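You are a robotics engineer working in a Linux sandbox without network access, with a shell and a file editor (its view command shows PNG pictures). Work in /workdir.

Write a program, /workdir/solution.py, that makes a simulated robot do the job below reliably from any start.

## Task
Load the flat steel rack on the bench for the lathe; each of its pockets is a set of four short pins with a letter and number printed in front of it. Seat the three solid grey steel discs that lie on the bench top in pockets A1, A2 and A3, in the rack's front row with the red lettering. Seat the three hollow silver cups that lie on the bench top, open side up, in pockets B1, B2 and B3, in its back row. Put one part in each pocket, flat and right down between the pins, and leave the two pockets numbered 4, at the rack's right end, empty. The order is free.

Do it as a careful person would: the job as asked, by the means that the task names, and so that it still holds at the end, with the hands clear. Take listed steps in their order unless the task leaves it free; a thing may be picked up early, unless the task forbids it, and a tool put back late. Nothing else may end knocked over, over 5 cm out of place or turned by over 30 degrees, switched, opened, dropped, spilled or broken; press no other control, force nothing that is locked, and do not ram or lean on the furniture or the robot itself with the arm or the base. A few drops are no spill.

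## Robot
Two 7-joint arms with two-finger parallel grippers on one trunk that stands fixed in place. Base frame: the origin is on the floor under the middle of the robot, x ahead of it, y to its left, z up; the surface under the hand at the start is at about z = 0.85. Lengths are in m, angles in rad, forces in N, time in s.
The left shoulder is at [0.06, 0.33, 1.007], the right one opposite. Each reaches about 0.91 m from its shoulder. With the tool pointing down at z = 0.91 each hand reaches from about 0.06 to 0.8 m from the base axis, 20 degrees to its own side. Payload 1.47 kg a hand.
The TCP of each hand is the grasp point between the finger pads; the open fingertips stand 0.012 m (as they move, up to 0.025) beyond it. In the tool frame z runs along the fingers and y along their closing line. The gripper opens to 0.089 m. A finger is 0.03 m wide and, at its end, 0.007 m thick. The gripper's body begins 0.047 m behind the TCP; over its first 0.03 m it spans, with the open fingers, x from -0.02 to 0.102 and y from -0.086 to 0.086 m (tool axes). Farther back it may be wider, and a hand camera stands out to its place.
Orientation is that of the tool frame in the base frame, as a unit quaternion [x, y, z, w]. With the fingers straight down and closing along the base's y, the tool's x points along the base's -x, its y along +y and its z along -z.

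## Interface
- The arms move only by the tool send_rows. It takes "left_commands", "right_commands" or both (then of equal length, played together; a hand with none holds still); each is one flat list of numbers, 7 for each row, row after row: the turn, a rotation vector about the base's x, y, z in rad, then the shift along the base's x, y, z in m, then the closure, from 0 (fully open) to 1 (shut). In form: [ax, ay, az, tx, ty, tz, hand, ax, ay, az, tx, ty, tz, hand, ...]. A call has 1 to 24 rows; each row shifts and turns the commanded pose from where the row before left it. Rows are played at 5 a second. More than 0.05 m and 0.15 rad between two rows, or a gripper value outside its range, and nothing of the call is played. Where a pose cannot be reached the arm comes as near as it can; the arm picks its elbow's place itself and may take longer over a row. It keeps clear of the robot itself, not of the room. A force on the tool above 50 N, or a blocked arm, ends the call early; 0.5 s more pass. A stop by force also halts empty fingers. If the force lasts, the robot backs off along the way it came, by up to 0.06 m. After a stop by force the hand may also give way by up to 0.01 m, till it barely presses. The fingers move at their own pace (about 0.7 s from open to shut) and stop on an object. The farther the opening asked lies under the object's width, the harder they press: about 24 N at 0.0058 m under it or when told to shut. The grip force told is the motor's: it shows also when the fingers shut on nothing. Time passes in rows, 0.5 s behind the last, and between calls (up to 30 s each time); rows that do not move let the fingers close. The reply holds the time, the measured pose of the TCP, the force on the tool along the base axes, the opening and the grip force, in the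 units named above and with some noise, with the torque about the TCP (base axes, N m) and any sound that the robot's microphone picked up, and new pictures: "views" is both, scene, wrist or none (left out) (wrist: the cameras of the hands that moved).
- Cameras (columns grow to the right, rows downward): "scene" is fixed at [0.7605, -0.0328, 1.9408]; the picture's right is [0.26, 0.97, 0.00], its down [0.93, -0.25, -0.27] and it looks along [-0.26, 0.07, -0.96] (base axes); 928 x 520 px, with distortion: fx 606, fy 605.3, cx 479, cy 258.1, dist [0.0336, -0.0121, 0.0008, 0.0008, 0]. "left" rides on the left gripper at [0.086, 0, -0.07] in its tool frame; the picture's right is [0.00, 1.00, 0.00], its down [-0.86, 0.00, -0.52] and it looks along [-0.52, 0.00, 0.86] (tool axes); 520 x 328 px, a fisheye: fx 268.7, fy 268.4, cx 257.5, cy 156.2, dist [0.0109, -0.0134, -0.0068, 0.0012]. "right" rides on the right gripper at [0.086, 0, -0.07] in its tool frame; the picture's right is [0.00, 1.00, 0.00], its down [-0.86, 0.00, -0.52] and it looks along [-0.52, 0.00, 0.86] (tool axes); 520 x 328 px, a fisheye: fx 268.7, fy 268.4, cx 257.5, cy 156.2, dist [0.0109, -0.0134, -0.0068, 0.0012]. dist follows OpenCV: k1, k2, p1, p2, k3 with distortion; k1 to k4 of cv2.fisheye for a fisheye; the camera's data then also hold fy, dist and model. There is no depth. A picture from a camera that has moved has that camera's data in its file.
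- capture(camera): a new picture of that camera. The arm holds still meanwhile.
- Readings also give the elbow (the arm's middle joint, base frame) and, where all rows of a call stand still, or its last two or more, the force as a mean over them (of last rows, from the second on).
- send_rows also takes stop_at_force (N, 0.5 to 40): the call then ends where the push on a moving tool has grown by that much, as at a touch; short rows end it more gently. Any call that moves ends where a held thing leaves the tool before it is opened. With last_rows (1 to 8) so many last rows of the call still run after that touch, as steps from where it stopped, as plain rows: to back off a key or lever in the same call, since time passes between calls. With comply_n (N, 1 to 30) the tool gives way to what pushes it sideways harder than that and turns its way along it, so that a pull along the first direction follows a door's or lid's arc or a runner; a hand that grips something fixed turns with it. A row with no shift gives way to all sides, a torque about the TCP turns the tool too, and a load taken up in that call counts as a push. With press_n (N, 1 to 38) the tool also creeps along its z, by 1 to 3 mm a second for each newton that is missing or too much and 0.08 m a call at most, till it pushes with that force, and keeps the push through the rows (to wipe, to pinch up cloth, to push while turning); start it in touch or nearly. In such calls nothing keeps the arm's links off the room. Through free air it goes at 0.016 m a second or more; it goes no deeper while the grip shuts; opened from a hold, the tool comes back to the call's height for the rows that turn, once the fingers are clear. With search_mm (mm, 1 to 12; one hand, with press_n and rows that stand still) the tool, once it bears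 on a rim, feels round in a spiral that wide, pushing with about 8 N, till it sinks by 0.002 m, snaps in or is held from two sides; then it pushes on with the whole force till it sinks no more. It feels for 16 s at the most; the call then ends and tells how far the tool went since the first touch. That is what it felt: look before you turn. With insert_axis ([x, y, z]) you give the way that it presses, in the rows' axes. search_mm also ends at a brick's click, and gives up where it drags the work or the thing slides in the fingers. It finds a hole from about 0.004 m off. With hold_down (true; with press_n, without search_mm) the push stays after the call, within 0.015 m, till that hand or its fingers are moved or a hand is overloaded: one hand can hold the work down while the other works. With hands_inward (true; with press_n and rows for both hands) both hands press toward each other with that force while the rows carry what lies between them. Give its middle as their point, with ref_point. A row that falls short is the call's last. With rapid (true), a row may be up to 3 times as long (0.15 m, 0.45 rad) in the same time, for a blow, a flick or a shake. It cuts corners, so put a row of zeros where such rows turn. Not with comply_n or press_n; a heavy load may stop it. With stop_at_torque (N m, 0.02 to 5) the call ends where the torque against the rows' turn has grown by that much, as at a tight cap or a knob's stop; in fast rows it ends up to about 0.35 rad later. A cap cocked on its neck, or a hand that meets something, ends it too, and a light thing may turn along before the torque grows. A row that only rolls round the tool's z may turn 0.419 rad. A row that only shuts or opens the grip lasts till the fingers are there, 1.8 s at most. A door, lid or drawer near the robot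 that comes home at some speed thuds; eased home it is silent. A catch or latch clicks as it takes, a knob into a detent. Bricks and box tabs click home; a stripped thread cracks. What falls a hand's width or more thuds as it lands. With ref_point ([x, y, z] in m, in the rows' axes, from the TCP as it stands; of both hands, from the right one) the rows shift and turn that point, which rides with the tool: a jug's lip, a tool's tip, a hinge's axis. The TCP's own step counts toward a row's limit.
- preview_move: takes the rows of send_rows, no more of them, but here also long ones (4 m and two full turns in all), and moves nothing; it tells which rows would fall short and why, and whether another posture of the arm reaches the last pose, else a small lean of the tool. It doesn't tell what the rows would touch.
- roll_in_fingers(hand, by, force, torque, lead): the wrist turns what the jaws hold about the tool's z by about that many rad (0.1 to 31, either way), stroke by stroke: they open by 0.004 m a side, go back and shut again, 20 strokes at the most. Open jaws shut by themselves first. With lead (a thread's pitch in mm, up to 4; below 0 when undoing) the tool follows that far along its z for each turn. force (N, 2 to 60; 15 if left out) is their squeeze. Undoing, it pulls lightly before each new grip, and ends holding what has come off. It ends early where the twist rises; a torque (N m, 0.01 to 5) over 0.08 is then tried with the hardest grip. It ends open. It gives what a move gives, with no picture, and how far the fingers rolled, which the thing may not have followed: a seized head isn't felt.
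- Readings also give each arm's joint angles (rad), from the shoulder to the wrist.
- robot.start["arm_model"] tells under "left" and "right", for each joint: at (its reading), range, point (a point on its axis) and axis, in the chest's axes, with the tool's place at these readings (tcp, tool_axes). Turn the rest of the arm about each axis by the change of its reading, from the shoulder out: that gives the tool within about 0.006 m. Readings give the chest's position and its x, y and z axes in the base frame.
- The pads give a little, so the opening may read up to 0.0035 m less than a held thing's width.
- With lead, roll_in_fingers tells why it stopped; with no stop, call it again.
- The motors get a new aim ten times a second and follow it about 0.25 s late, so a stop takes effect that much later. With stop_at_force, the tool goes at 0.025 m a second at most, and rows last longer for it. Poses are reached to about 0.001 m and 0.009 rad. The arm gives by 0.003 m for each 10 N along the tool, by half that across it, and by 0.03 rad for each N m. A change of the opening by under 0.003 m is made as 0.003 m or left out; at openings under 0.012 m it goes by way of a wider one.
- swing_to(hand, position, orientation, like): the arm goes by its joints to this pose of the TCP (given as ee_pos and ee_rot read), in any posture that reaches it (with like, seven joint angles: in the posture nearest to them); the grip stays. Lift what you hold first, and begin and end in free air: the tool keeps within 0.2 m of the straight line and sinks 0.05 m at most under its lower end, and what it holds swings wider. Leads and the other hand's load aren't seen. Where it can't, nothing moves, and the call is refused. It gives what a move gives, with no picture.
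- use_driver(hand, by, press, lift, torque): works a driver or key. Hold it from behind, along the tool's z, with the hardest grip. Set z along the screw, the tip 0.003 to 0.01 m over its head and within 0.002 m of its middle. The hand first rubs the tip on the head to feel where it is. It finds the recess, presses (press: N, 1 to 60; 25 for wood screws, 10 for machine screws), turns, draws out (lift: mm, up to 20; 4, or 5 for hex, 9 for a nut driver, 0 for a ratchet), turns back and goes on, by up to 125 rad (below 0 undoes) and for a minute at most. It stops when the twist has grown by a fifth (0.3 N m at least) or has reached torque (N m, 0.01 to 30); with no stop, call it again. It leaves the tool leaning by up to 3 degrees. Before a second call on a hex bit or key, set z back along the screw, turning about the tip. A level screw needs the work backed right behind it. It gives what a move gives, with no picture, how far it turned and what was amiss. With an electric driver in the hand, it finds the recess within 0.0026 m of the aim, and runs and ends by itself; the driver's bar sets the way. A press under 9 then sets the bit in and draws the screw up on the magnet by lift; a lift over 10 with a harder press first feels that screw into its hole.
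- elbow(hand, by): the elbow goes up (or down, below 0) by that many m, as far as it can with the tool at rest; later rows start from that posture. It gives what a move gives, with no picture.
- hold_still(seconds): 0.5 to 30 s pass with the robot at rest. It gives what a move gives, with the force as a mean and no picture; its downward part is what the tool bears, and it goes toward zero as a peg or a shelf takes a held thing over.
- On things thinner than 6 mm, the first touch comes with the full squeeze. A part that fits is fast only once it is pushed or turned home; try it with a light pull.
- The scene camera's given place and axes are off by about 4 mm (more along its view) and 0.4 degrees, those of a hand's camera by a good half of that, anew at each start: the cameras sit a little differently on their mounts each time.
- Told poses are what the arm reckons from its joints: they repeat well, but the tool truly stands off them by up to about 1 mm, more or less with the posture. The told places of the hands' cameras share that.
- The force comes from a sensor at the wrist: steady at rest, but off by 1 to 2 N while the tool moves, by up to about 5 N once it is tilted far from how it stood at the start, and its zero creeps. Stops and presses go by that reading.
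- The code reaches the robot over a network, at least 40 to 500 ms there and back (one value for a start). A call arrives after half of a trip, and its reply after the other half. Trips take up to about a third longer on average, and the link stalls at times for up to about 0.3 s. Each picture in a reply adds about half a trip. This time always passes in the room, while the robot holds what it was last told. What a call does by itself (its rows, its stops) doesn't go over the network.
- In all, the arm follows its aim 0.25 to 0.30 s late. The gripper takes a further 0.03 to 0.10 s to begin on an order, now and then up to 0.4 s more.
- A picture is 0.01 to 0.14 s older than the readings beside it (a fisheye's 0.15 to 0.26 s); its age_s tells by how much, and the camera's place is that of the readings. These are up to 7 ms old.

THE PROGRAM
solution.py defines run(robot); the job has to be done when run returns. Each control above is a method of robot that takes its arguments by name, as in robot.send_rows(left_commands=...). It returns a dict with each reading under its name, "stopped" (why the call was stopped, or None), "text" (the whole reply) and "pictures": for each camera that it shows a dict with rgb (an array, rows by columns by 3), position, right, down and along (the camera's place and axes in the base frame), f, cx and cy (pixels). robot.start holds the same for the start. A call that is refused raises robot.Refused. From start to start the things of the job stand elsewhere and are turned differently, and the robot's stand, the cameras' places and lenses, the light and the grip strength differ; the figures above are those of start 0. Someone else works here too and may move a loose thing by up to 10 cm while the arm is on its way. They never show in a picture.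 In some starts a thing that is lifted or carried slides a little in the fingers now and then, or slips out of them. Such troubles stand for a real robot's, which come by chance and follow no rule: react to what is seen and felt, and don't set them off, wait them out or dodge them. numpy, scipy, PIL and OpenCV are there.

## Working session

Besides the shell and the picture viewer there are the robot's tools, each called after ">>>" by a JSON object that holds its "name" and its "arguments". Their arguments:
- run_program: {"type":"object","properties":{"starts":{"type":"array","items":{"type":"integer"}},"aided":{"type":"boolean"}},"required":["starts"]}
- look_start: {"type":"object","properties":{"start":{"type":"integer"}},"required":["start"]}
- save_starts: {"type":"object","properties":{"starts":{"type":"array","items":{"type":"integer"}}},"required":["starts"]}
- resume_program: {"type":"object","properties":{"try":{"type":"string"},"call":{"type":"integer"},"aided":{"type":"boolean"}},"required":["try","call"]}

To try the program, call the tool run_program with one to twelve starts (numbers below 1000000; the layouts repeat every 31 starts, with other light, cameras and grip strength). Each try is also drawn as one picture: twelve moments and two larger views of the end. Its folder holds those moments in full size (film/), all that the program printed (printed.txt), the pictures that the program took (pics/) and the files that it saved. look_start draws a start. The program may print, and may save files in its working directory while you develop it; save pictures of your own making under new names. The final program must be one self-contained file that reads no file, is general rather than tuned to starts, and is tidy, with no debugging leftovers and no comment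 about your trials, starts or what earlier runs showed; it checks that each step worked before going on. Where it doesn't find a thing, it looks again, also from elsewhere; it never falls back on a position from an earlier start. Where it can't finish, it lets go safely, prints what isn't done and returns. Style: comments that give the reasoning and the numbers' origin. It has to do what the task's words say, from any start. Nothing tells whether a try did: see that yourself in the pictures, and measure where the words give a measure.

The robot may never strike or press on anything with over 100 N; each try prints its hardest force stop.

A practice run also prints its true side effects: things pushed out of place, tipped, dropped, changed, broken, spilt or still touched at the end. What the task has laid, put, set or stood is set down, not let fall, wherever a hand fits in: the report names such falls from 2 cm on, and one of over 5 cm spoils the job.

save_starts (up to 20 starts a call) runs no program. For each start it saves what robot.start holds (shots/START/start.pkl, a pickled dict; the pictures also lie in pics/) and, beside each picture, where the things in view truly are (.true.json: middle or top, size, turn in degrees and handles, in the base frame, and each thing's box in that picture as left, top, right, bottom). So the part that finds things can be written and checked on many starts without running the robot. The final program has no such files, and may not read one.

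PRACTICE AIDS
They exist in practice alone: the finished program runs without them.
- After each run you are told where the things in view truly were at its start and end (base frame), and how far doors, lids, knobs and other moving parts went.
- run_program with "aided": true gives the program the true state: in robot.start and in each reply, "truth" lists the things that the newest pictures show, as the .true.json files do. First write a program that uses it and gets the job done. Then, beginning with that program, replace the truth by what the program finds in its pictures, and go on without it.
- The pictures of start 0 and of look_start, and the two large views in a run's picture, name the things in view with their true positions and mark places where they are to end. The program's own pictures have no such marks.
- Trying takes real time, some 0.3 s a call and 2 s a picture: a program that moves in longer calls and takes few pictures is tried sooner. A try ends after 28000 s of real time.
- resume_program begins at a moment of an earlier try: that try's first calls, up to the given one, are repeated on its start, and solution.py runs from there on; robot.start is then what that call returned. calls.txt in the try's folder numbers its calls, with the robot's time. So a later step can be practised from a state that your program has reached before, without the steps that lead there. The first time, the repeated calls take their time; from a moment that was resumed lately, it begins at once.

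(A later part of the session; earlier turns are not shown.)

```bash
cd /workdir; mkdir -p dev; cat > dev/summ.py <<'E'
import json,pickle,numpy as np,sys
for s in range(40):
    t=json.load(open(f'shots/{s}/pics/000_scene.true.json'))['things']
    d=pickle.load(open(f'shots/{s}/start.pkl','rb'))
    p=d['pictures']['scene']
    print(s,'cam',p['position'],p['along'],p['f'],p['rgb'].shape,'L',d['left_ee_pos'],'R',d['right_ee_pos'],d['chest position'])
    for n in ('turned bearing cup','steel billet'):
        print('   ',n[:6],[(x['centre'],x['size'][1:]) for x in t if x['name']==n])
    print('    pockets',[(x['name'][-2:],x['top'],x['yaw']) for x in t if 'pocket' in x['name'] and x['name'][-2:] in('a1','b3')], set(x['name'] for x in t if 'pocket' not in x['name'])-{'turned bearing cup','steel billet'})
E
python3 dev/summ.py
```

```text
0 cam [ 0.7605 -0.0328  1.9408] [-0.2633  0.0703 -0.9621] 606.0 (520, 928, 3) L [0.4048, 0.5337, 1.0516] R [0.3382, -0.1976, 1.1533] [0.0002, 0.0002, 1.0071]
    turned [([0.5, 0.1, 0.863], [0.06, 0.027]), ([0.5, -0.06, 0.863], [0.06, 0.027]), ([0.5, -0.22, 0.863], [0.06, 0.027])]
    steel  [([0.384, 0.2, 0.864], [0.06, 0.028]), ([0.397, -0.206, 0.864], [0.06, 0.028]), ([0.372, -0.416, 0.864], [0.06, 0.028])]
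    pockets [('b3', [0.715, -0.255, 0.862], -90.0), ('a1', [0.615, -0.035, 0.862], -90.0)] {'pass tray'}
1 cam [0.3778 0.0562 1.8575] [ 0.189  -0.1632 -0.9683] 567.7 (520, 928, 3) L [0.3646, 0.141, 1.1669] R [0.3375, -0.1981, 1.1757] [0.0, 0.0001, 1.007]
    turned [([0.55, 0.2, 0.863], [0.06, 0.027]), ([0.55, 0.04, 0.863], [0.06, 0.027]), ([0.55, -0.12, 0.863], [0.06, 0.027])]
    steel  [([0.552, 0.306, 0.864], [0.06, 0.028]), ([0.472, -0.205, 0.864], [0.06, 0.028]), ([0.557, -0.27, 0.864], [0.06, 0.028])]
    pockets [('b3', [0.765, -0.155, 0.862], -90.0), ('a1', [0.665, 0.065, 0.862], -90.0)] {'parts scale tare button'}
2 cam [ 0.479  -0.2424  1.8832] [ 0.0138  0.0535 -0.9985] 595.4 (520, 928, 3) L [0.3178, 0.0391, 1.1525] R [0.3408, -0.3132, 1.1617] [-0.0001, 0.0001, 1.0069]
    turned [([0.5, 0.05, 0.863], [0.06, 0.027]), ([0.5, -0.11, 0.863], [0.06, 0.027]), ([0.5, -0.27, 0.863], [0.06, 0.027])]
    steel  [([0.317, -0.206, 0.864], [0.06, 0.028]), ([0.501, -0.349, 0.864], [0.06, 0.028]), ([0.351, -0.457, 0.864], [0.06, 0.028])]
    pockets [('b3', [0.715, -0.305, 0.862], -90.0), ('a1', [0.615, -0.085, 0.862], -90.0)] {'parts scale tare button'}
3 cam [0.5467 0.1508 1.8646] [-0.1095 -0.1753 -0.9784] 699.6 (520, 928, 3) L [0.358, 0.159, 1.1323] R [0.3673, -0.1358, 1.1795] [-0.0001, -0.0, 1.0069]
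    turned [([0.5, 0.2, 0.863], [0.06, 0.027]), ([0.5, 0.04, 0.863], [0.06, 0.027]), ([0.5, -0.12, 0.863], [0.06, 0.027])]
    steel  [([0.309, 0.31, 0.864], [0.06, 0.028]), ([0.343, 0.106, 0.864], [0.06, 0.028]), ([0.479, -0.307, 0.864], [0.06, 0.028])]
    pockets [('b3', [0.715, -0.155, 0.862], -90.0), ('a1', [0.615, 0.065, 0.862], -90.0)] {'parts scale tare button', 'parts scale'}
4 cam [0.4168 0.0085 1.8533] [ 7.000e-04 -1.479e-01 -9.890e-01] 554.3 (520, 928, 3) L [0.3842, 0.0754, 1.1229] R [0.4028, -0.228, 1.0857] [-0.0001, 0.0001, 1.007]
    turned [([0.5, 0.15, 0.863], [0.06, 0.027]), ([0.5, -0.01, 0.863], [0.06, 0.027]), ([0.5, -0.17, 0.863], [0.06, 0.027])]
    steel  [([0.389, -0.06, 0.864], [0.06, 0.028]), ([0.374, -0.189, 0.864], [0.06, 0.028]), ([0.533, -0.423, 0.864], [0.06, 0.028])]
    pockets [('b3', [0.715, -0.205, 0.862], -90.0), ('a1', [0.615, 0.015, 0.862], -90.0)] {'parts scale tare button', 'gauge plunger', 'left bench drawer', 'parts scale'}
5 cam [ 0.4818 -0.0623  1.8993] [-0.0284  0.059  -0.9979] 559.9 (520, 928, 3) L [0.3685, 0.1329, 1.1574] R [0.3511, -0.1736, 1.1207] [0.0, 0.0002, 1.007]
    turned [([0.55, 0.2, 0.863], [0.06, 0.027]), ([0.55, 0.04, 0.863], [0.06, 0.027]), ([0.55, -0.12, 0.863], [0.06, 0.027])]
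    steel  [([0.384, -0.058, 0.864], [0.06, 0.028]), ([0.362, 0.129, 0.864], [0.06, 0.028]), ([0.407, -0.176, 0.864], [0.06, 0.028])]
    pockets [('b3', [0.765, -0.155, 0.862], -90.0), ('a1', [0.665, 0.065, 0.862], -90.0)] {'parts scale tare button'}
6 cam [ 0.5408 -0.3917  1.9085] [-0.1463 -0.0496 -0.988 ] 699.6 (520, 928, 3) L [0.3909, -0.0235, 1.0978] R [0.3375, -0.4947, 1.1371] [-0.0, 0.0, 1.007]
    turned [([0.601, -0.318, 0.863], [0.06, 0.027]), ([0.488, -0.431, 0.863], [0.06, 0.027]), ([0.375, -0.544, 0.863], [0.06, 0.027])]
    steel  [([0.478, -0.243, 0.864], [0.06, 0.028]), ([0.355, -0.296, 0.864], [0.06, 0.028]), ([0.253, -0.396, 0.864], [0.06, 0.028])]
    pockets [('b3', [0.502, -0.721, 0.862], -135.0), ('a1', [0.587, -0.495, 0.862], -135.0)] {'parts scale tare button', 'gauge plunger'}
7 cam [ 0.4891 -0.0233  2.2893] [-0.0353  0.0123 -0.9993] 618.2 (520, 928, 3) L [0.3688, 0.1317, 1.1778] R [0.3665, -0.1375, 1.1426] [-0.0001, 0.0, 1.0068]
    turned [([0.5, 0.2, 0.863], [0.06, 0.027]), ([0.5, 0.04, 0.863], [0.06, 0.027]), ([0.5, -0.12, 0.863], [0.06, 0.027])]
    steel  [([0.332, 0.325, 0.864], [0.06, 0.028]), ([0.308, 0.054, 0.864], [0.06, 0.028]), ([0.41, -0.061, 0.864], [0.06, 0.028])]
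    pockets [('b3', [0.715, -0.155, 0.862], -90.0), ('a1', [0.615, 0.065, 0.862], -90.0)] {'parts scale tare button'}
8 cam [ 0.4712 -0.2667  1.855 ] [-0.1149  0.1695 -0.9788] 464.0 (520, 928, 3) L [0.3862, 0.0663, 1.1222] R [0.4227, -0.366, 1.078] [-0.0001, 0.0001, 1.007]
    turned [([0.45, 0.1, 0.863], [0.06, 0.027]), ([0.45, -0.06, 0.863], [0.06, 0.027]), ([0.45, -0.22, 0.863], [0.06, 0.027])]
    steel  [([0.339, 0.024, 0.864], [0.06, 0.028]), ([0.267, -0.17, 0.864], [0.06, 0.028]), ([0.452, -0.466, 0.864], [0.06, 0.028])]
    pockets [('b3', [0.665, -0.255, 0.862], -90.0), ('a1', [0.565, -0.035, 0.862], -90.0)] {'parts scale tare button', 'gauge plunger', 'parts scale', 'bore plug gauge'}
9 cam [ 0.7975 -0.0796  1.8799] [-0.2708 -0.0434 -0.9617] 699.6 (520, 928, 3) L [0.382, 0.0838, 1.0974] R [0.3331, -0.2058, 1.1729] [0.0, 0.0, 1.0069]
    turned [([0.55, 0.1, 0.863], [0.06, 0.027]), ([0.55, -0.06, 0.863], [0.06, 0.027]), ([0.55, -0.22, 0.863], [0.06, 0.027])]
    steel  [([0.468, 0.234, 0.864], [0.06, 0.028]), ([0.508, -0.368, 0.864], [0.06, 0.028]), ([0.475, -0.505, 0.864], [0.06, 0.028])]
    pockets [('b3', [0.765, -0.255, 0.862], -90.0), ('a1', [0.665, -0.035, 0.862], -90.0)] {'parts scale tare button', 'left bench drawer', 'parts scale'}
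10 cam [ 0.7419 -0.0409  1.7972] [-0.3607 -0.0271 -0.9323] 514.3 (520, 928, 3) L [0.3734, 0.1198, 1.1432] R [0.3326, -0.206, 1.149] [-0.0, -0.0, 1.0071]
    turned [([0.5, 0.15, 0.863], [0.06, 0.027]), ([0.5, -0.01, 0.863], [0.06, 0.027]), ([0.5, -0.17, 0.863], [0.06, 0.027])]
    steel  [([0.47, 0.07, 0.864], [0.06, 0.028]), ([0.369, -0.158, 0.864], [0.06, 0.028]), ([0.402, -0.341, 0.864], [0.06, 0.028])]
    pockets [('b3', [0.715, -0.205, 0.862], -90.0), ('a1', [0.615, 0.015, 0.862], -90.0)] {'parts scale tare button', 'parts scale'}
11 cam [0.4743 0.0826 1.9069] [-0.0317 -0.0692 -0.9971] 699.6 (520, 928, 3) L [0.3717, 0.1223, 1.1114] R [0.3697, -0.1307, 1.0766] [-0.0001, -0.0001, 1.0072]
    turned [([0.55, 0.2, 0.863], [0.06, 0.027]), ([0.55, 0.04, 0.863], [0.06, 0.027]), ([0.55, -0.12, 0.863], [0.06, 0.027])]
    steel  [([0.462, 0.087, 0.864], [0.06, 0.028]), ([0.362, -0.023, 0.864], [0.06, 0.028]), ([0.436, -0.108, 0.864], [0.06, 0.028])]
    pockets [('b3', [0.765, -0.155, 0.862], -90.0), ('a1', [0.665, 0.065, 0.862], -90.0)] {'parts scale tare button'}
12 cam [0.407  0.1255 2.0284] [ 0.0179 -0.2027 -0.9791] 694.2 (520, 928, 3) L [0.3865, 0.5623, 1.0814] R [0.386, -0.2553, 1.1027] [-0.0, 0.0, 1.007]
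    turned [([0.5, 0.15, 0.863], [0.06, 0.027]), ([0.5, -0.01, 0.863], [0.06, 0.027]), ([0.5, -0.17, 0.863], [0.06, 0.027])]
    steel  [([0.366, 0.173, 0.864], [0.06, 0.028]), ([0.381, -0.032, 0.864], [0.06, 0.028]), ([0.534, -0.437, 0.864], [0.06, 0.028])]
    pockets [('b3', [0.715, -0.205, 0.862], -90.0), ('a1', [0.615, 0.015, 0.862], -90.0)] {'gauge plunger', 'pass tray'}
13 cam [ 0.7159 -0.05    1.875 ] [-0.2302  0.0153 -0.973 ] 609.7 (520, 928, 3) L [0.36, 0.1543, 1.142] R [0.3929, -0.2436, 1.0981] [0.0001, 0.0, 1.007]
    turned [([0.55, 0.2, 0.863], [0.06, 0.027]), ([0.55, 0.04, 0.863], [0.06, 0.027]), ([0.55, -0.12, 0.863], [0.06, 0.027])]
    steel  [([0.451, 0.321, 0.864], [0.06, 0.028]), ([0.485, -0.264, 0.864], [0.06, 0.028]), ([0.511, -0.367, 0.864], [0.06, 0.028])]
    pockets [('b3', [0.765, -0.155, 0.862], -90.0), ('a1', [0.665, 0.065, 0.862], -90.0)] {'parts scale tare button', 'gauge plunger'}
14 cam [0.681  0.0846 1.852 ] [-0.307  -0.1362 -0.9419] 507.5 (520, 928, 3) L [0.3686, 0.1322, 1.1277] R [0.4186, -0.1984, 1.0787] [0.0, -0.0, 1.007]
    turned [([0.5, 0.2, 0.863], [0.06, 0.027]), ([0.5, 0.04, 0.863], [0.06, 0.027]), ([0.5, -0.12, 0.863], [0.06, 0.027])]
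    steel  [([0.411, 0.271, 0.864], [0.06, 0.028]), ([0.327, -0.154, 0.864], [0.06, 0.028]), ([0.427, -0.25, 0.864], [0.06, 0.028])]
    pockets [('b3', [0.715, -0.155, 0.862], -90.0), ('a1', [0.615, 0.065, 0.862], -90.0)] {'parts scale tare button', 'gauge plunger', 'parts scale'}
15 cam [ 0.5066 -0.3882  1.8278] [-0.0647  0.3265 -0.943 ] 619.7 (520, 928, 3) L [0.3809, 0.0902, 1.1402] R [0.3638, -0.2855, 1.0882] [0.0001, 0.0, 1.0069]
    turned [([0.5, 0.1, 0.863], [0.06, 0.027]), ([0.5, -0.06, 0.863], [0.06, 0.027]), ([0.5, -0.22, 0.863], [0.06, 0.027])]
    steel  [([0.337, -0.106, 0.864], [0.06, 0.028]), ([0.344, 0.027, 0.864], [0.06, 0.028]), ([0.343, -0.353, 0.864], [0.06, 0.028])]
    pockets [('b3', [0.715, -0.255, 0.862], -90.0), ('a1', [0.615, -0.035, 0.862], -90.0)] {'parts scale tare button', 'gauge plunger', 'left bench drawer', 'parts scale'}
16 cam [ 0.7269 -0.293   2.1676] [-0.2613  0.1663 -0.9508] 648.0 (520, 928, 3) L [0.3826, 0.0816, 1.1461] R [0.431, -0.27, 1.1229] [0.0, -0.0, 1.0071]
    turned [([0.5, 0.15, 0.863], [0.06, 0.027]), ([0.5, -0.01, 0.863], [0.06, 0.027]), ([0.5, -0.17, 0.863], [0.06, 0.027])]
    steel  [([0.394, 0.176, 0.864], [0.06, 0.028]), ([0.324, 0.041, 0.864], [0.06, 0.028]), ([0.386, -0.414, 0.864], [0.06, 0.028])]
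    pockets [('b3', [0.715, -0.205, 0.862], -90.0), ('a1', [0.615, 0.015, 0.862], -90.0)] {'parts scale tare button', 'gauge plunger', 'parts scale'}
17 cam [0.6474 0.0265 1.8608] [-0.2361 -0.0217 -0.9715] 568.8 (520, 928, 3) L [0.3318, 0.2081, 1.136] R [0.3571, -0.1608, 1.1529] [0.0001, -0.0002, 1.0071]
    turned [([0.5, 0.25, 0.863], [0.06, 0.027]), ([0.5, 0.09, 0.863], [0.06, 0.027]), ([0.5, -0.07, 0.863], [0.06, 0.027])]
    steel  [([0.308, 0.304, 0.864], [0.06, 0.028]), ([0.396, 0.176, 0.864], [0.06, 0.028]), ([0.353, -0.307, 0.864], [0.06, 0.028])]
    pockets [('b3', [0.715, -0.105, 0.862], -90.0), ('a1', [0.615, 0.115, 0.862], -90.0)] {'parts scale tare button', 'gauge plunger'}
18 cam [ 0.6459 -0.2163  1.811 ] [-0.3137  0.0902 -0.9452] 476.3 (520, 928, 3) L [0.3815, 0.086, 1.1611] R [0.3821, -0.2614, 1.1059] [0.0001, 0.0002, 1.007]
    turned [([0.45, 0.1, 0.863], [0.06, 0.027]), ([0.45, -0.06, 0.863], [0.06, 0.027]), ([0.45, -0.22, 0.863], [0.06, 0.027])]
    steel  [([0.267, 0.03, 0.864], [0.06, 0.028]), ([0.296, -0.081, 0.864], [0.06, 0.028]), ([0.32, -0.457, 0.864], [0.06, 0.028])]
    pockets [('b3', [0.665, -0.255, 0.862], -90.0), ('a1', [0.565, -0.035, 0.862], -90.0)] {'parts scale tare button', 'gauge plunger', 'parts scale'}
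19 cam [ 0.5057 -0.0893  1.8629] [-0.0184 -0.032  -0.9993] 445.9 (520, 928, 3) L [0.384, 0.0793, 1.1075] R [0.4187, -0.2776, 1.1403] [0.0, -0.0001, 1.0069]
    turned [([0.5, 0.15, 0.863], [0.06, 0.027]), ([0.5, -0.01, 0.863], [0.06, 0.027]), ([0.5, -0.17, 0.863], [0.06, 0.027])]
    steel  [([0.319, -0.011, 0.864], [0.06, 0.028]), ([0.399, -0.108, 0.864], [0.06, 0.028]), ([0.345, -0.2, 0.864], [0.06, 0.028])]
    pockets [('b3', [0.715, -0.205, 0.862], -90.0), ('a1', [0.615, 0.015, 0.862], -90.0)] {'parts scale tare button', 'gauge plunger', 'left bench drawer', 'parts scale'}
20 cam [0.4864 0.1004 1.8951] [ 0.0355 -0.2043 -0.9783] 573.0 (520, 928, 3) L [0.3724, 0.1215, 1.1251] R [0.3305, -0.2105, 1.1711] [-0.0002, 0.0001, 1.0069]
    turned [([0.55, 0.15, 0.863], [0.06, 0.027]), ([0.55, -0.01, 0.863], [0.06, 0.027]), ([0.55, -0.17, 0.863], [0.06, 0.027])]
    steel  [([0.456, 0.184, 0.864], [0.06, 0.028]), ([0.387, -0.231, 0.864], [0.06, 0.028]), ([0.385, -0.096, 0.864], [0.06, 0.028])]
    pockets [('b3', [0.765, -0.205, 0.862], -90.0), ('a1', [0.665, 0.015, 0.862], -90.0)] {'parts scale tare button', 'parts scale'}
21 cam [ 0.7668 -0.0637  1.8049] [-0.3591 -0.1152 -0.9262] 482.8 (520, 928, 3) L [0.3181, 0.04, 1.1699] R [0.3688, -0.2778, 1.1019] [0.0001, 0.0001, 1.0068]
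    turned [([0.55, 0.05, 0.863], [0.06, 0.027]), ([0.55, -0.11, 0.863], [0.06, 0.027]), ([0.55, -0.27, 0.863], [0.06, 0.027])]
    steel  [([0.436, -0.206, 0.864], [0.06, 0.028]), ([0.358, -0.366, 0.864], [0.06, 0.028]), ([0.571, -0.51, 0.864], [0.06, 0.028])]
    pockets [('b3', [0.765, -0.305, 0.862], -90.0), ('a1', [0.665, -0.085, 0.862], -90.0)] {'parts scale tare button'}
22 cam [ 0.6936 -0.1132  1.8339] [-0.2263  0.1368 -0.9644] 599.5 (520, 928, 3) L [0.3455, 0.1862, 1.1403] R [0.3559, -0.1638, 1.0985] [-0.0, 0.0001, 1.007]
    turned [([0.5, 0.25, 0.863], [0.06, 0.027]), ([0.5, 0.09, 0.863], [0.06, 0.027]), ([0.5, -0.07, 0.863], [0.06, 0.027])]
    steel  [([0.346, 0.324, 0.864], [0.06, 0.028]), ([0.321, -0.2, 0.864], [0.06, 0.028]), ([0.482, -0.283, 0.864], [0.06, 0.028])]
    pockets [('b3', [0.715, -0.105, 0.862], -90.0), ('a1', [0.615, 0.115, 0.862], -90.0)] {'parts scale tare button', 'gauge plunger', 'parts scale'}
23 cam [ 0.6535 -0.0387  1.8149] [-0.2621 -0.0415 -0.9642] 528.1 (520, 928, 3) L [0.3801, 0.0958, 1.1686] R [0.3448, -0.1851, 1.1172] [-0.0, -0.0, 1.0069]
    turned [([0.5, 0.15, 0.863], [0.06, 0.027]), ([0.5, -0.01, 0.863], [0.06, 0.027]), ([0.5, -0.17, 0.863], [0.06, 0.027])]
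    steel  [([0.396, 0.049, 0.864], [0.06, 0.028]), ([0.38, -0.049, 0.864], [0.06, 0.028]), ([0.326, -0.367, 0.864], [0.06, 0.028])]
    pockets [('b3', [0.715, -0.205, 0.862], -90.0), ('a1', [0.615, 0.015, 0.862], -90.0)] {'parts scale tare button', 'parts scale'}
24 cam [ 0.5279 -0.3413  1.8799] [-0.0624  0.1789 -0.9819] 472.5 (520, 928, 3) L [0.4618, 0.0273, 1.103] R [0.4062, -0.4006, 1.1267] [0.0002, 0.0001, 1.0069]
    turned [([0.55, 0.05, 0.863], [0.06, 0.027]), ([0.55, -0.11, 0.863], [0.06, 0.027]), ([0.55, -0.27, 0.863], [0.06, 0.027])]
    steel  [([0.38, -0.108, 0.864], [0.06, 0.028]), ([0.414, -0.266, 0.864], [0.06, 0.028]), ([0.443, -0.557, 0.864], [0.06, 0.028])]
    pockets [('b3', [0.765, -0.305, 0.862], -90.0), ('a1', [0.665, -0.085, 0.862], -90.0)] {'parts scale tare button', 'gauge plunger', 'left bench drawer', 'parts scale'}
25 cam [ 0.4959 -0.1994  1.8652] [-0.0948  0.111  -0.9893] 470.7 (520, 928, 3) L [0.3823, 0.085, 1.0873] R [0.3951, -0.2413, 1.0766] [-0.0, -0.0001, 1.0071]
    turned [([0.45, 0.1, 0.863], [0.06, 0.027]), ([0.45, -0.06, 0.863], [0.06, 0.027]), ([0.45, -0.22, 0.863], [0.06, 0.027])]
    steel  [([0.358, 0.042, 0.864], [0.06, 0.028]), ([0.3, -0.177, 0.864], [0.06, 0.028]), ([0.448, -0.333, 0.864], [0.06, 0.028])]
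    pockets [('b3', [0.665, -0.255, 0.862], -90.0), ('a1', [0.565, -0.035, 0.862], -90.0)] {'parts scale tare button', 'gauge plunger', 'left bench drawer', 'parts scale'}
26 cam [0.6393 0.0189 1.8402] [-0.2586  0.0301 -0.9655] 494.0 (520, 928, 3) L [0.3981, 0.2357, 1.1066] R [0.3675, -0.1362, 1.1361] [0.0, -0.0001, 1.0069]
    turned [([0.5, 0.3, 0.863], [0.06, 0.027]), ([0.5, 0.14, 0.863], [0.06, 0.027]), ([0.5, -0.02, 0.863], [0.06, 0.027])]
    steel  [([0.336, 0.08, 0.864], [0.06, 0.028]), ([0.329, -0.019, 0.864], [0.06, 0.028]), ([0.458, -0.29, 0.864], [0.06, 0.028])]
    pockets [('b3', [0.715, -0.055, 0.862], -90.0), ('a1', [0.615, 0.165, 0.862], -90.0)] {'parts scale tare button', 'gauge plunger', 'left bench drawer', 'parts scale'}
27 cam [ 0.5228 -0.3423  1.8015] [-0.2239  0.314  -0.9227] 527.4 (520, 928, 3) L [0.3703, 0.1275, 1.0968] R [0.363, -0.1484, 1.1718] [0.0001, -0.0001, 1.007]
    turned [([0.45, 0.2, 0.863], [0.06, 0.027]), ([0.45, 0.04, 0.863], [0.06, 0.027]), ([0.45, -0.12, 0.863], [0.06, 0.027])]
    steel  [([0.313, 0.153, 0.864], [0.06, 0.028]), ([0.286, -0.217, 0.864], [0.06, 0.028]), ([0.399, -0.301, 0.864], [0.06, 0.028])]
    pockets [('b3', [0.665, -0.155, 0.862], -90.0), ('a1', [0.565, 0.065, 0.862], -90.0)] {'parts scale tare button', 'gauge plunger', 'left bench drawer', 'parts scale'}
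28 cam [ 0.549  -0.0028  1.8423] [-0.0959 -0.0879 -0.9915] 699.6 (520, 928, 3) L [0.3868, 0.0615, 1.1782] R [0.4176, -0.2629, 1.1077] [-0.0, 0.0001, 1.007]
    turned [([0.5, 0.1, 0.863], [0.06, 0.027]), ([0.5, -0.06, 0.863], [0.06, 0.027]), ([0.5, -0.22, 0.863], [0.06, 0.027])]
    steel  [([0.318, -0.144, 0.864], [0.06, 0.028]), ([0.397, 0.028, 0.864], [0.06, 0.028]), ([0.482, -0.348, 0.864], [0.06, 0.028])]
    pockets [('b3', [0.715, -0.255, 0.862], -90.0), ('a1', [0.615, -0.035, 0.862], -90.0)] {'parts scale tare button', 'gauge plunger', 'parts scale'}
29 cam [ 0.5957 -0.1515  1.8293] [-0.1261  0.0808 -0.9887] 557.3 (520, 928, 3) L [0.3714, 0.1239, 1.1449] R [0.3473, -0.1807, 1.1624] [-0.0002, 0.0001, 1.0072]
    turned [([0.5, 0.15, 0.863], [0.06, 0.027]), ([0.5, -0.01, 0.863], [0.06, 0.027]), ([0.5, -0.17, 0.863], [0.06, 0.027])]
    steel  [([0.406, 0.009, 0.864], [0.06, 0.028]), ([0.494, -0.283, 0.864], [0.06, 0.028]), ([0.309, -0.268, 0.864], [0.06, 0.028])]
    pockets [('b3', [0.715, -0.205, 0.862], -90.0), ('a1', [0.615, 0.015, 0.862], -90.0)] {'parts scale tare button', 'parts scale'}
30 cam [0.5772 0.1489 1.8288] [-0.0813 -0.2735 -0.9584] 651.5 (520, 928, 3) L [0.3709, 0.1259, 1.1655] R [0.3502, -0.1748, 1.1117] [0.0, 0.0001, 1.0069]
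    turned [([0.55, 0.15, 0.863], [0.06, 0.027]), ([0.55, -0.01, 0.863], [0.06, 0.027]), ([0.55, -0.17, 0.863], [0.06, 0.027])]
    steel  [([0.412, 0.133, 0.864], [0.06, 0.028]), ([0.465, -0.043, 0.864], [0.06, 0.028]), ([0.523, -0.473, 0.864], [0.06, 0.028])]
    pockets [('b3', [0.765, -0.205, 0.862], -90.0), ('a1', [0.665, 0.015, 0.862], -90.0)] {'parts scale tare button'}
31 cam [ 0.6997 -0.0775  1.8324] [-0.2998 -0.0292 -0.9536] 549.4 (520, 928, 3) L [0.3783, 0.1044, 1.1694] R [0.3875, -0.2532, 1.0756] [-0.0, -0.0, 1.0071]
    turned [([0.5, 0.1, 0.863], [0.06, 0.027]), ([0.5, -0.06, 0.863], [0.06, 0.027]), ([0.5, -0.22, 0.863], [0.06, 0.027])]
    steel  [([0.384, 0.2, 0.864], [0.06, 0.028]), ([0.397, -0.206, 0.864], [0.06, 0.028]), ([0.372, -0.416, 0.864], [0.06, 0.028])]
    pockets [('b3', [0.715, -0.255, 0.862], -90.0), ('a1', [0.615, -0.035, 0.862], -90.0)] {'parts scale tare button', 'gauge plunger', 'parts scale'}
32 cam [0.339  0.2215 1.8269] [ 0.1242 -0.2887 -0.9493] 524.5 (520, 928, 3) L [0.3679, 0.1337, 1.1328] R [0.3588, -0.1561, 1.1709] [-0.0002, 0.0001, 1.0072]
    turned [([0.55, 0.2, 0.863], [0.06, 0.027]), ([0.55, 0.04, 0.863], [0.06, 0.027]), ([0.55, -0.12, 0.863], [0.06, 0.027])]
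    steel  [([0.552, 0.306, 0.864], [0.06, 0.028]), ([0.472, -0.205, 0.864], [0.06, 0.028]), ([0.557, -0.27, 0.864], [0.06, 0.028])]
    pockets [('b3', [0.765, -0.155, 0.862], -90.0), ('a1', [0.665, 0.065, 0.862], -90.0)] {'parts scale tare button'}
33 cam [ 0.4694 -0.1314  1.8837] [ 0.0054 -0.0717 -0.9974] 619.9 (520, 928, 3) L [0.3175, 0.0433, 1.1446] R [0.3632, -0.2863, 1.1066] [-0.0001, 0.0001, 1.0072]
    turned [([0.5, 0.05, 0.863], [0.06, 0.027]), ([0.5, -0.11, 0.863], [0.06, 0.027]), ([0.5, -0.27, 0.863], [0.06, 0.027])]
    steel  [([0.317, -0.206, 0.864], [0.06, 0.028]), ([0.501, -0.349, 0.864], [0.06, 0.028]), ([0.351, -0.457, 0.864], [0.06, 0.028])]
    pockets [('b3', [0.715, -0.305, 0.862], -90.0), ('a1', [0.615, -0.085, 0.862], -90.0)] {'parts scale tare button'}
34 cam [0.6943 0.016  1.8422] [-0.3105 -0.0269 -0.9502] 523.0 (520, 928, 3) L [0.3692, 0.1304, 1.1242] R [0.3592, -0.1543, 1.1323] [-0.0, 0.0001, 1.0071]
    turned [([0.5, 0.2, 0.863], [0.06, 0.027]), ([0.5, 0.04, 0.863], [0.06, 0.027]), ([0.5, -0.12, 0.863], [0.06, 0.027])]
    steel  [([0.309, 0.31, 0.864], [0.06, 0.028]), ([0.343, 0.106, 0.864], [0.06, 0.028]), ([0.479, -0.307, 0.864], [0.06, 0.028])]
    pockets [('b3', [0.715, -0.155, 0.862], -90.0), ('a1', [0.615, 0.065, 0.862], -90.0)] {'parts scale tare button', 'parts scale'}
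35 cam [ 0.6315 -0.1464  1.8432] [-0.2105  0.0658 -0.9754] 525.3 (520, 928, 3) L [0.3757, 0.1095, 1.1012] R [0.3372, -0.1984, 1.173] [-0.0001, 0.0, 1.007]
    turned [([0.5, 0.15, 0.863], [0.06, 0.027]), ([0.5, -0.01, 0.863], [0.06, 0.027]), ([0.5, -0.17, 0.863], [0.06, 0.027])]
    steel  [([0.389, -0.06, 0.864], [0.06, 0.028]), ([0.374, -0.189, 0.864], [0.06, 0.028]), ([0.533, -0.423, 0.864], [0.06, 0.028])]
    pockets [('b3', [0.715, -0.205, 0.862], -90.0), ('a1', [0.615, 0.015, 0.862], -90.0)] {'parts scale tare button', 'left bench drawer', 'parts scale'}
36 cam [ 0.2362 -0.0184  1.8744] [ 0.245   0.0446 -0.9685] 515.7 (520, 928, 3) L [0.4216, 0.1924, 1.0768] R [0.4172, -0.1996, 1.076] [-0.0001, -0.0, 1.0069]
    turned [([0.55, 0.2, 0.863], [0.06, 0.027]), ([0.55, 0.04, 0.863], [0.06, 0.027]), ([0.55, -0.12, 0.863], [0.06, 0.027])]
    steel  [([0.384, -0.058, 0.864], [0.06, 0.028]), ([0.362, 0.129, 0.864], [0.06, 0.028]), ([0.407, -0.176, 0.864], [0.06, 0.028])]
    pockets [('b3', [0.765, -0.155, 0.862], -90.0), ('a1', [0.665, 0.065, 0.862], -90.0)] {'parts scale tare button', 'gauge plunger', 'left bench drawer', 'parts scale'}
37 cam [ 0.7226 -0.3305  1.8505] [-0.3327 -0.0764 -0.9399] 699.6 (520, 928, 3) L [0.3164, -0.0516, 1.1441] R [0.4583, -0.483, 1.1174] [-0.0, 0.0, 1.007]
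    turned [([0.601, -0.318, 0.863], [0.06, 0.027]), ([0.488, -0.431, 0.863], [0.06, 0.027]), ([0.375, -0.544, 0.863], [0.06, 0.027])]
    steel  [([0.478, -0.243, 0.864], [0.06, 0.028]), ([0.355, -0.296, 0.864], [0.06, 0.028]), ([0.253, -0.396, 0.864], [0.06, 0.028])]
    pockets [('b3', [0.502, -0.721, 0.862], -135.0), ('a1', [0.587, -0.495, 0.862], -135.0)] {'parts scale tare button', 'spray bottle trigger', 'inspection stamp', 'parts scale'}
38 cam [0.498  0.0154 1.9394] [-0.12   -0.018  -0.9926] 526.7 (520, 928, 3) L [0.3649, 0.1416, 1.1628] R [0.3633, -0.1474, 1.1426] [0.0, -0.0, 1.0071]
    turned [([0.5, 0.2, 0.863], [0.06, 0.027]), ([0.5, 0.04, 0.863], [0.06, 0.027]), ([0.5, -0.12, 0.863], [0.06, 0.027])]
    steel  [([0.332, 0.325, 0.864], [0.06, 0.028]), ([0.308, 0.054, 0.864], [0.06, 0.028]), ([0.41, -0.061, 0.864], [0.06, 0.028])]
    pockets [('b3', [0.715, -0.155, 0.862], -90.0), ('a1', [0.615, 0.065, 0.862], -90.0)] {'parts scale tare button', 'parts scale'}
39 cam [ 0.5531 -0.3174  1.8323] [-0.1929  0.2235 -0.9554] 478.1 (520, 928, 3) L [0.3826, 0.0846, 1.0794] R [0.353, -0.2989, 1.1067] [-0.0003, 0.0003, 1.007]
    turned [([0.45, 0.1, 0.863], [0.06, 0.027]), ([0.45, -0.06, 0.863], [0.06, 0.027]), ([0.45, -0.22, 0.863], [0.06, 0.027])]
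    steel  [([0.339, 0.024, 0.864], [0.06, 0.028]), ([0.267, -0.17, 0.864], [0.06, 0.028]), ([0.452, -0.466, 0.864], [0.06, 0.028])]
    pockets [('b3', [0.665, -0.255, 0.862], -90.0), ('a1', [0.565, -0.035, 0.862], -90.0)] {'parts scale tare button', 'gauge plunger', 'left bench drawer', 'parts scale'}
```

```bash
cd /workdir; cat > dev/mont.py <<'E'
import sys,cv2,numpy as np
def mont(files,out,cols=2,scale=1.0,labels=None):
    ims=[cv2.imread(f) if isinstance(f,str) else f for f in files]
    ims=[cv2.resize(i,None,fx=scale,fy=scale,interpolation=cv2.INTER_AREA if scale<1 else cv2.INTER_CUBIC) for i in ims]
    h=max(i.shape[0] for i in ims);w=max(i.shape[1] for i in ims)
    rows=(len(ims)+cols-1)//cols
    M=np.zeros((rows*h,cols*w,3),np.uint8)
    for k,i in enumerate(ims):
        if i.ndim==2: i=cv2.cvtColor(i,cv2.COLOR_GRAY2BGR)
        i=i.copy()
        if labels: cv2.putText(i,str(labels[k]),(5,18),0,0.6,(0,255,255),2)
        M[k//cols*h:k//cols*h+i.shape[0],k%cols*w:k%cols*w+i.shape[1]]=i
    cv2.imwrite(out,M)
if __name__=='__main__':
    mont(sys.argv[4:],sys.argv[1],int(sys.argv[2]),float(sys.argv[3]),[f[-22:] for f in sys.argv[4:]])
E
python3 - <<'E'
import sys; sys.path.insert(0,'dev')
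from mont import mont
for k in range(3):
    ss=list(range(1+6*k,7+6*k))
    mont([f'shots/{s}/pics/000_scene.png' for s in ss],f'dev/m{k}.png',2,1.0,ss)
E
```

```text
(no output)
```

View /workdir/dev/m0.png

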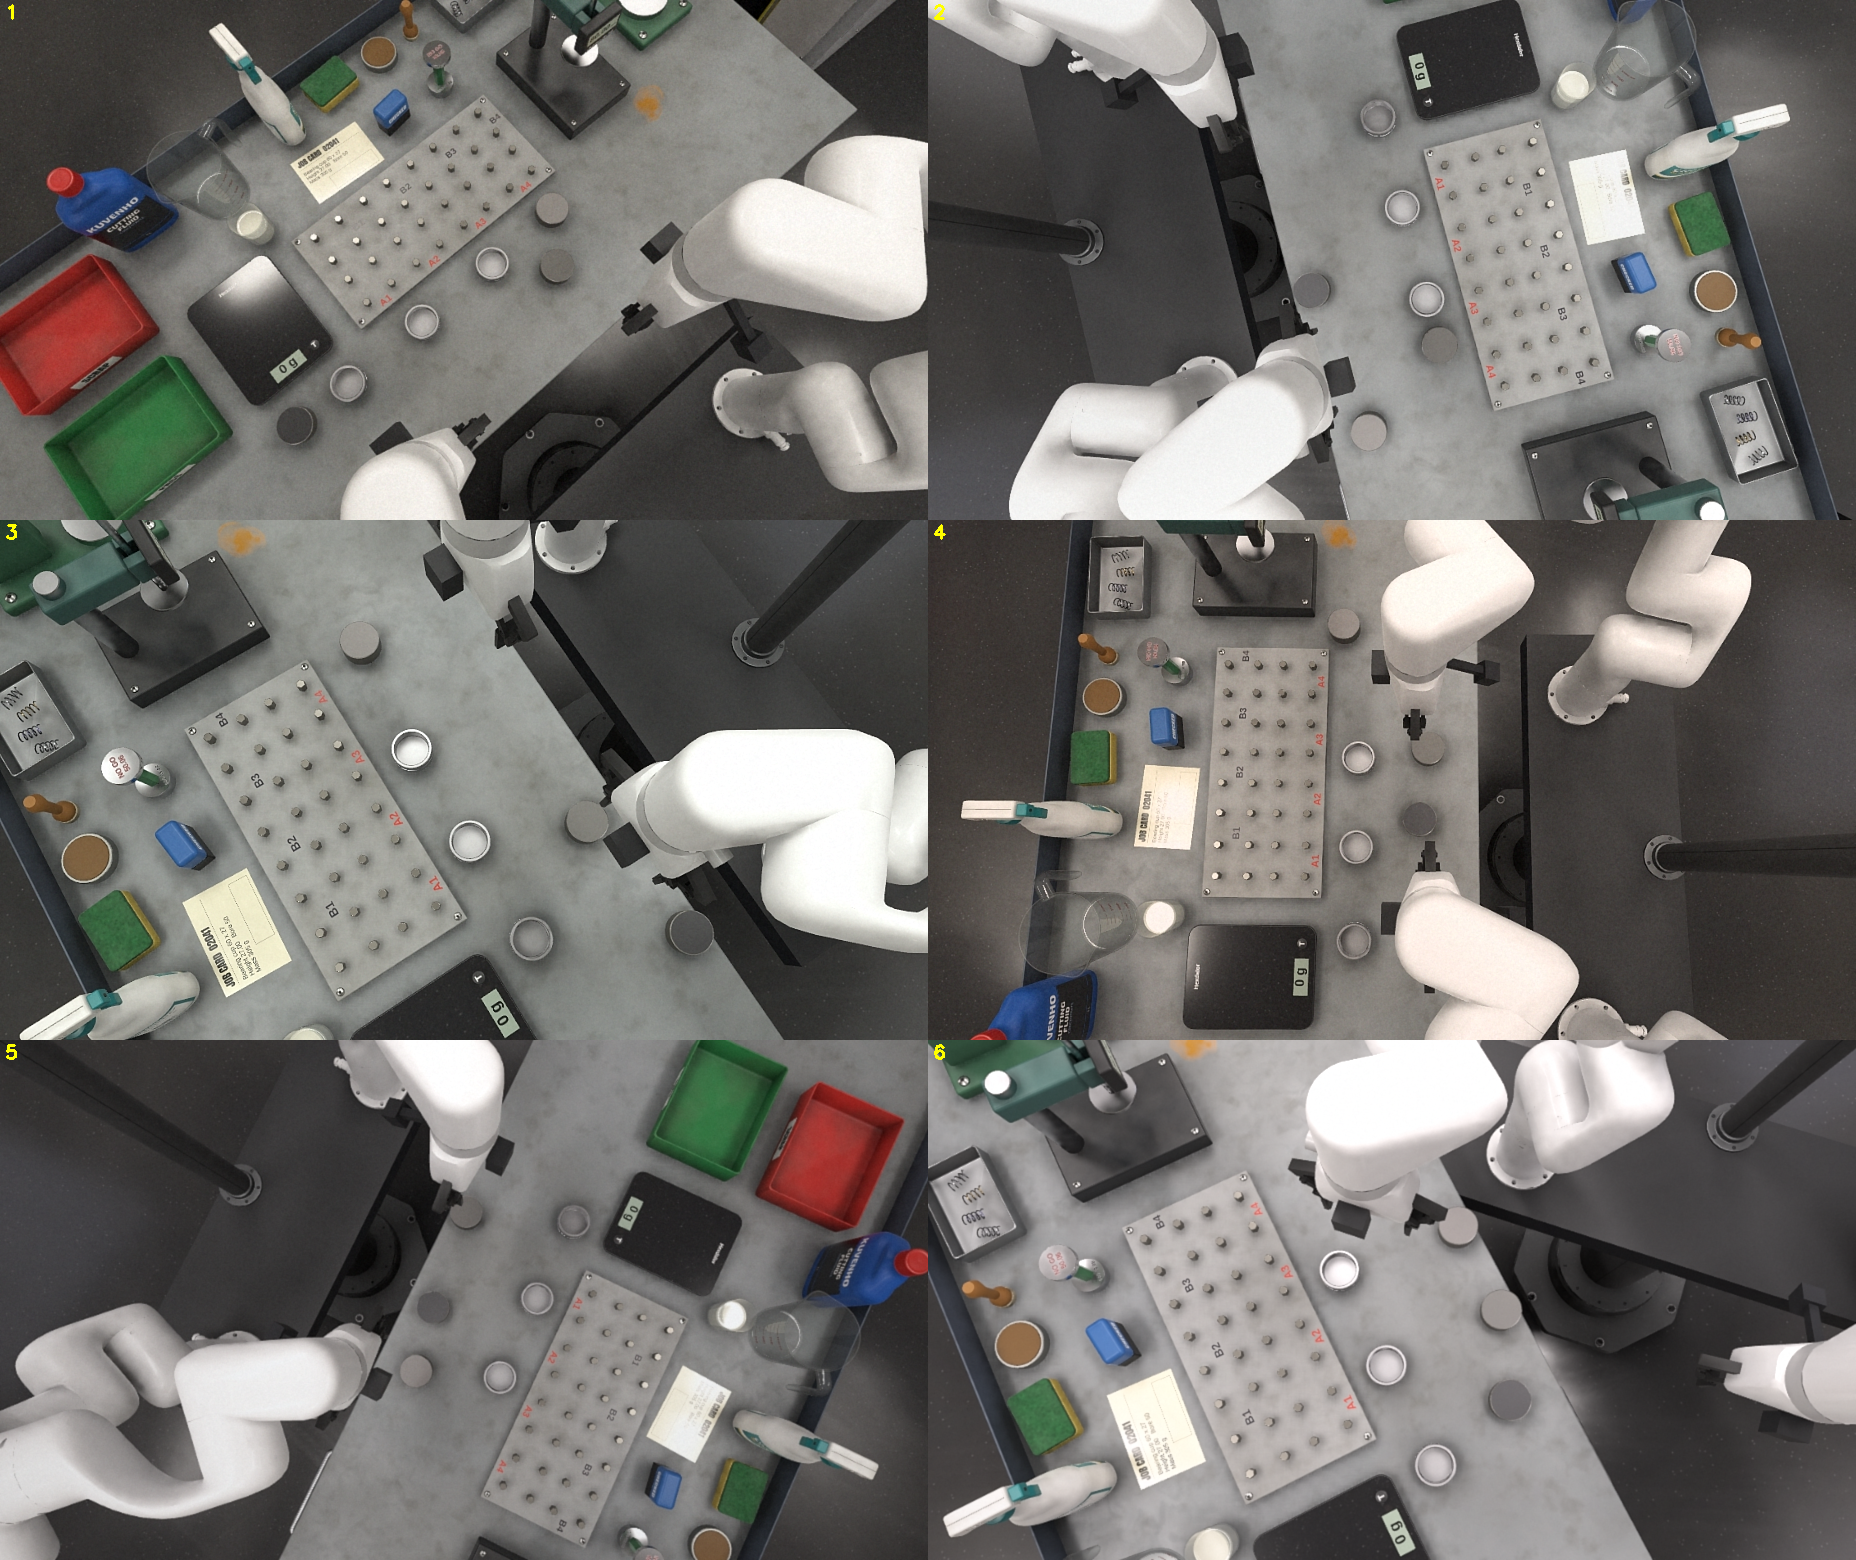

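View /workdir/dev/m1.png

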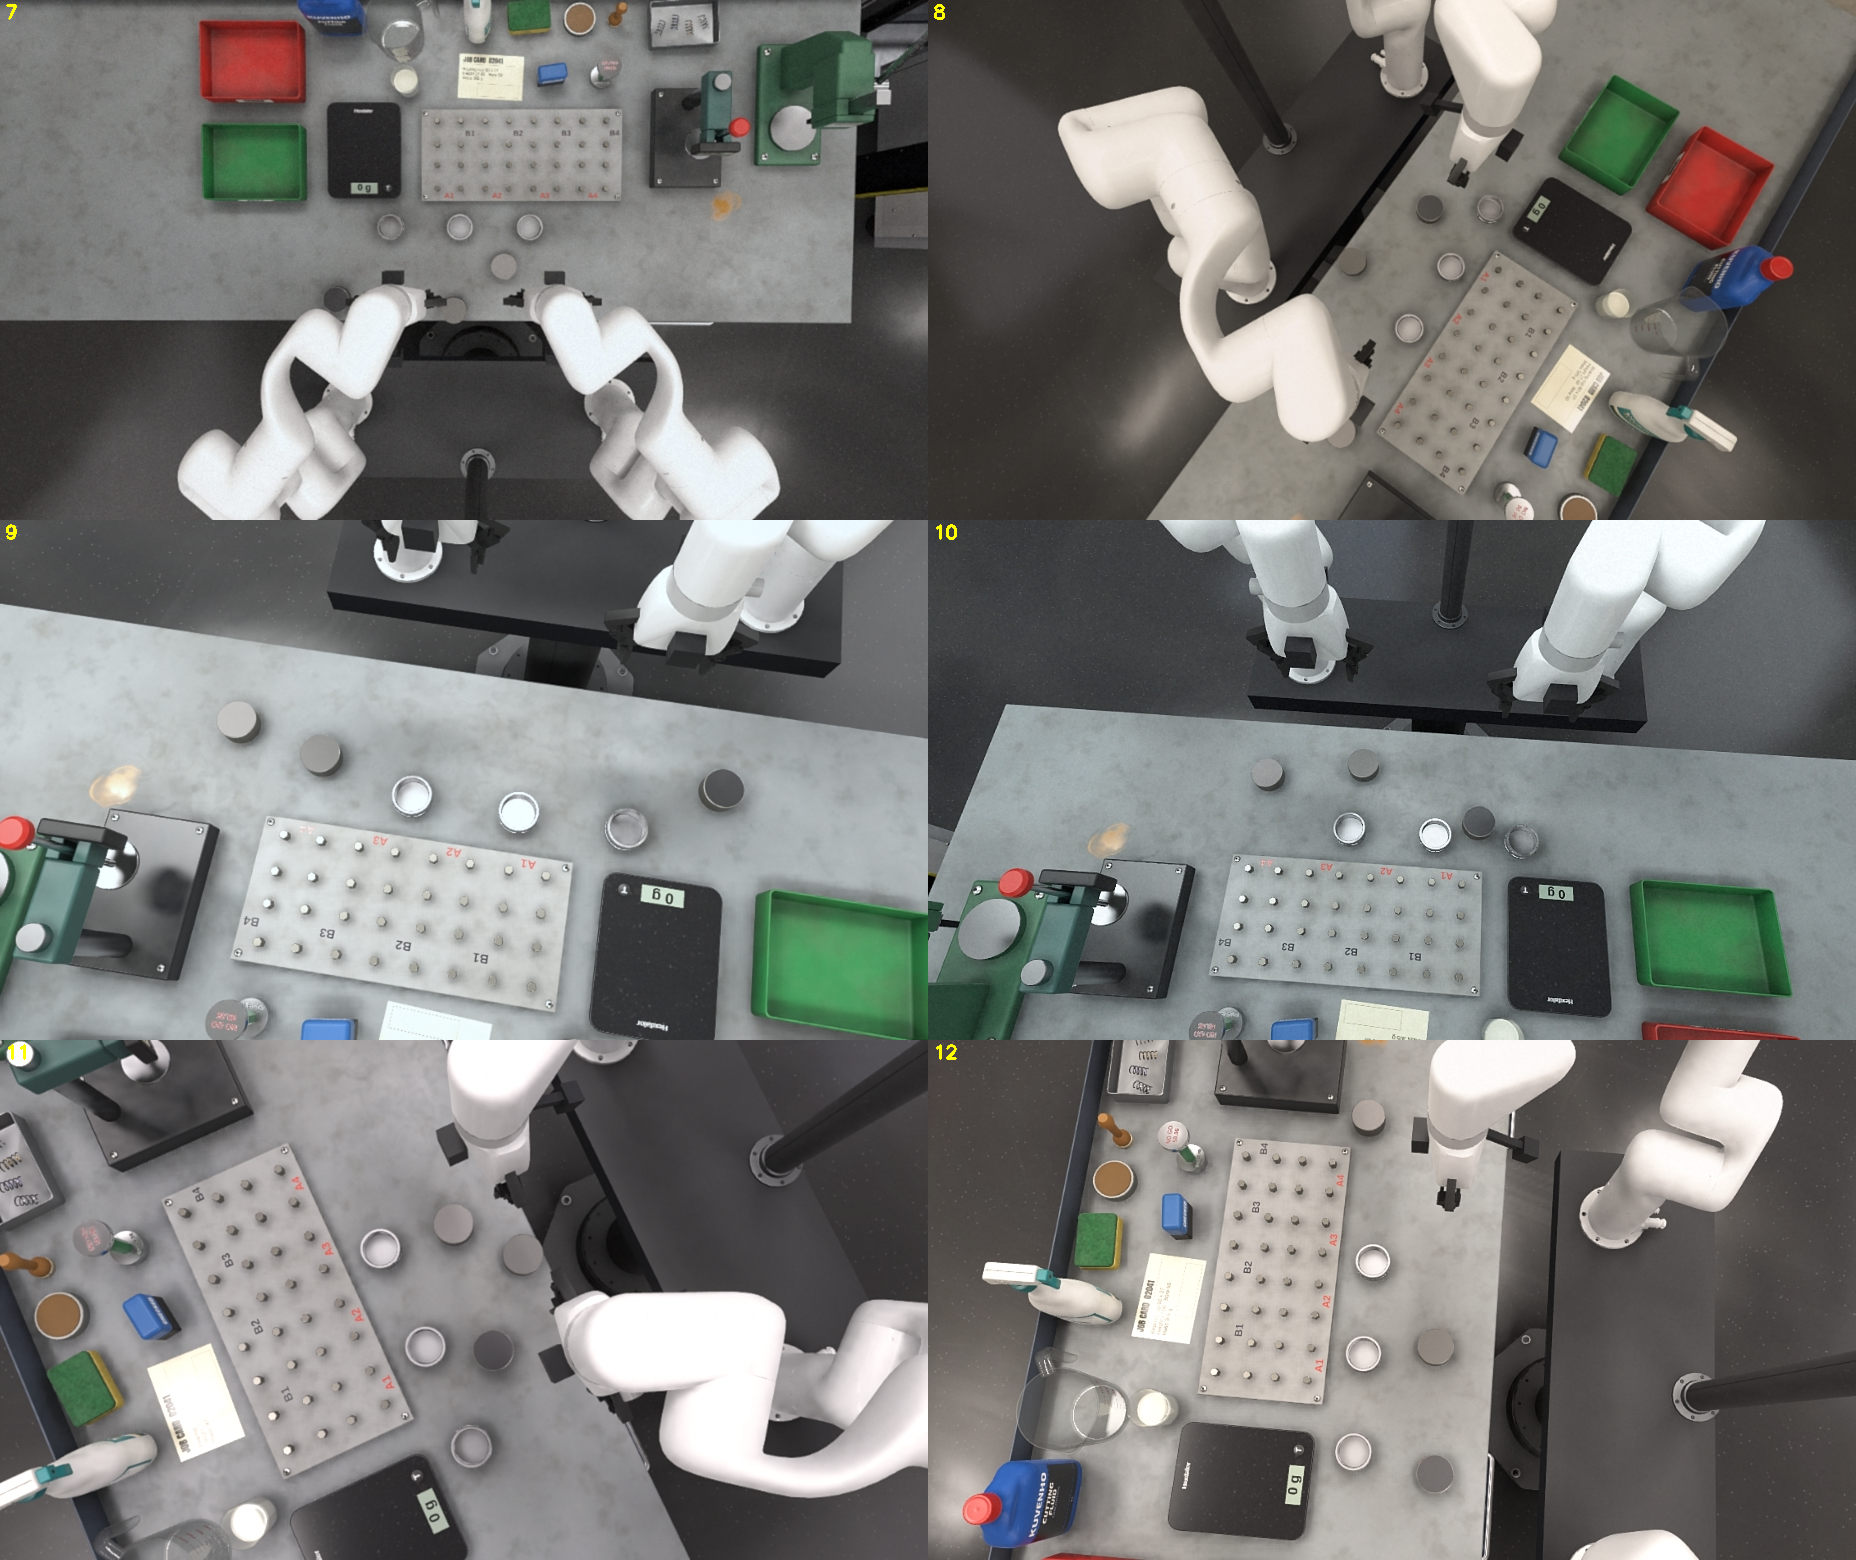

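```bash
cd /workdir; cat > dev/lib.py <<'E'
import json,pickle,numpy as np,cv2
def load(s):
    d=pickle.load(open(f'/workdir/shots/{s}/start.pkl','rb'))
    t=json.load(open(f'/workdir/shots/{s}/pics/000_scene.true.json'))['things']
    return d,t
def loadpic(png):
    p=json.load(open(png[:-4]+'.json'))
    for k in ('position','right','down','along','dist'): p[k]=np.array(p[k])
    p['rgb']=cv2.imread(png)[:,:,::-1].copy()
    return p
def project(p,P):
    R=np.array([p['right'],p['down'],p['along']])
    q=(np.asarray(P)-p['position'])@R.T
    x=q[...,0]/q[...,2];y=q[...,1]/q[...,2]
    k=p['dist']
    if p['model']=='fisheye':
        r=np.hypot(q[...,0],q[...,1])+1e-12;th=np.arctan2(r,q[...,2]);t2=th*th
        td=th*(1+t2*(k[0]+t2*(k[1]+t2*(k[2]+t2*k[3]))))
        u=td*q[...,0]/r;v=td*q[...,1]/r
    else:
        r2=x*x+y*y;g=1+r2*(k[0]+r2*(k[1]+r2*k[4]))
        u=x*g+2*k[2]*x*y+k[3]*(r2+2*x*x);v=y*g+k[2]*(r2+2*y*y)+2*k[3]*x*y
    return np.stack([p['f']*u+p['cx'],p['fy']*v+p['cy']],-1)
def rackframe(t):
    a1=[x for x in t if x['name']=='rack pocket a1'][0]
    yaw=np.radians(a1['yaw'])
    u=np.array([np.cos(yaw),np.sin(yaw),0]);v=np.array([-np.sin(yaw),np.cos(yaw),0])
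    o=np.array(a1['top'])+0.165*u+0.05*v;o[2]=0
    return o,u,v
def rect(p,o,u,v,z,ur,vr,res):
    U,V=np.meshgrid(np.arange(ur[0],ur[1],res),np.arange(vr[1],vr[0],-res))
    P=o+U[...,None]*u+V[...,None]*v;P[...,2]=z
    m=project(p,P).astype(np.float32)
    return cv2.remap(p['rgb'],m[...,0],m[...,1],cv2.INTER_CUBIC)
E
python3 - <<'E'
import sys; sys.path.insert(0,'dev')
from lib import *
from mont import mont
ims=[];pts=[]
for s in range(40):
    d,t=load(s);o,u,v=rackframe(t)
    im=rect(d['pictures']['scene'],o,u,v,0.862,(-0.6,0.7),(-0.4,0.4),0.001)
    ims.append(im)
    if s<31:
        for x in t:
            if x['name']=='steel billet':
                c=np.array(x['centre'])-o; pts.append((c@u,c@v))
M=np.median(np.array(ims),0).astype(np.uint8)[:,:,::-1].copy()
for a,b in pts: cv2.circle(M,(int((a+0.6)*1000),int((0.4-b)*1000)),30,(0,255,255),1)
cv2.imwrite('dev/med.png',M)
print(np.min(pts,0),np.max(pts,0))
ims=[]
for s in (3,9,11,28):
    d,t=load(s);o,u,v=rackframe(t)
    ims.append(rect(d['pictures']['scene'],o,u,v,0.862,(-0.25,0.25),(-0.125,0.125),0.0005)[:,:,::-1])
mont(ims,'dev/r.png',2)
E
```

```text
[-0.434 -0.357] [ 0.323 -0.131]
```

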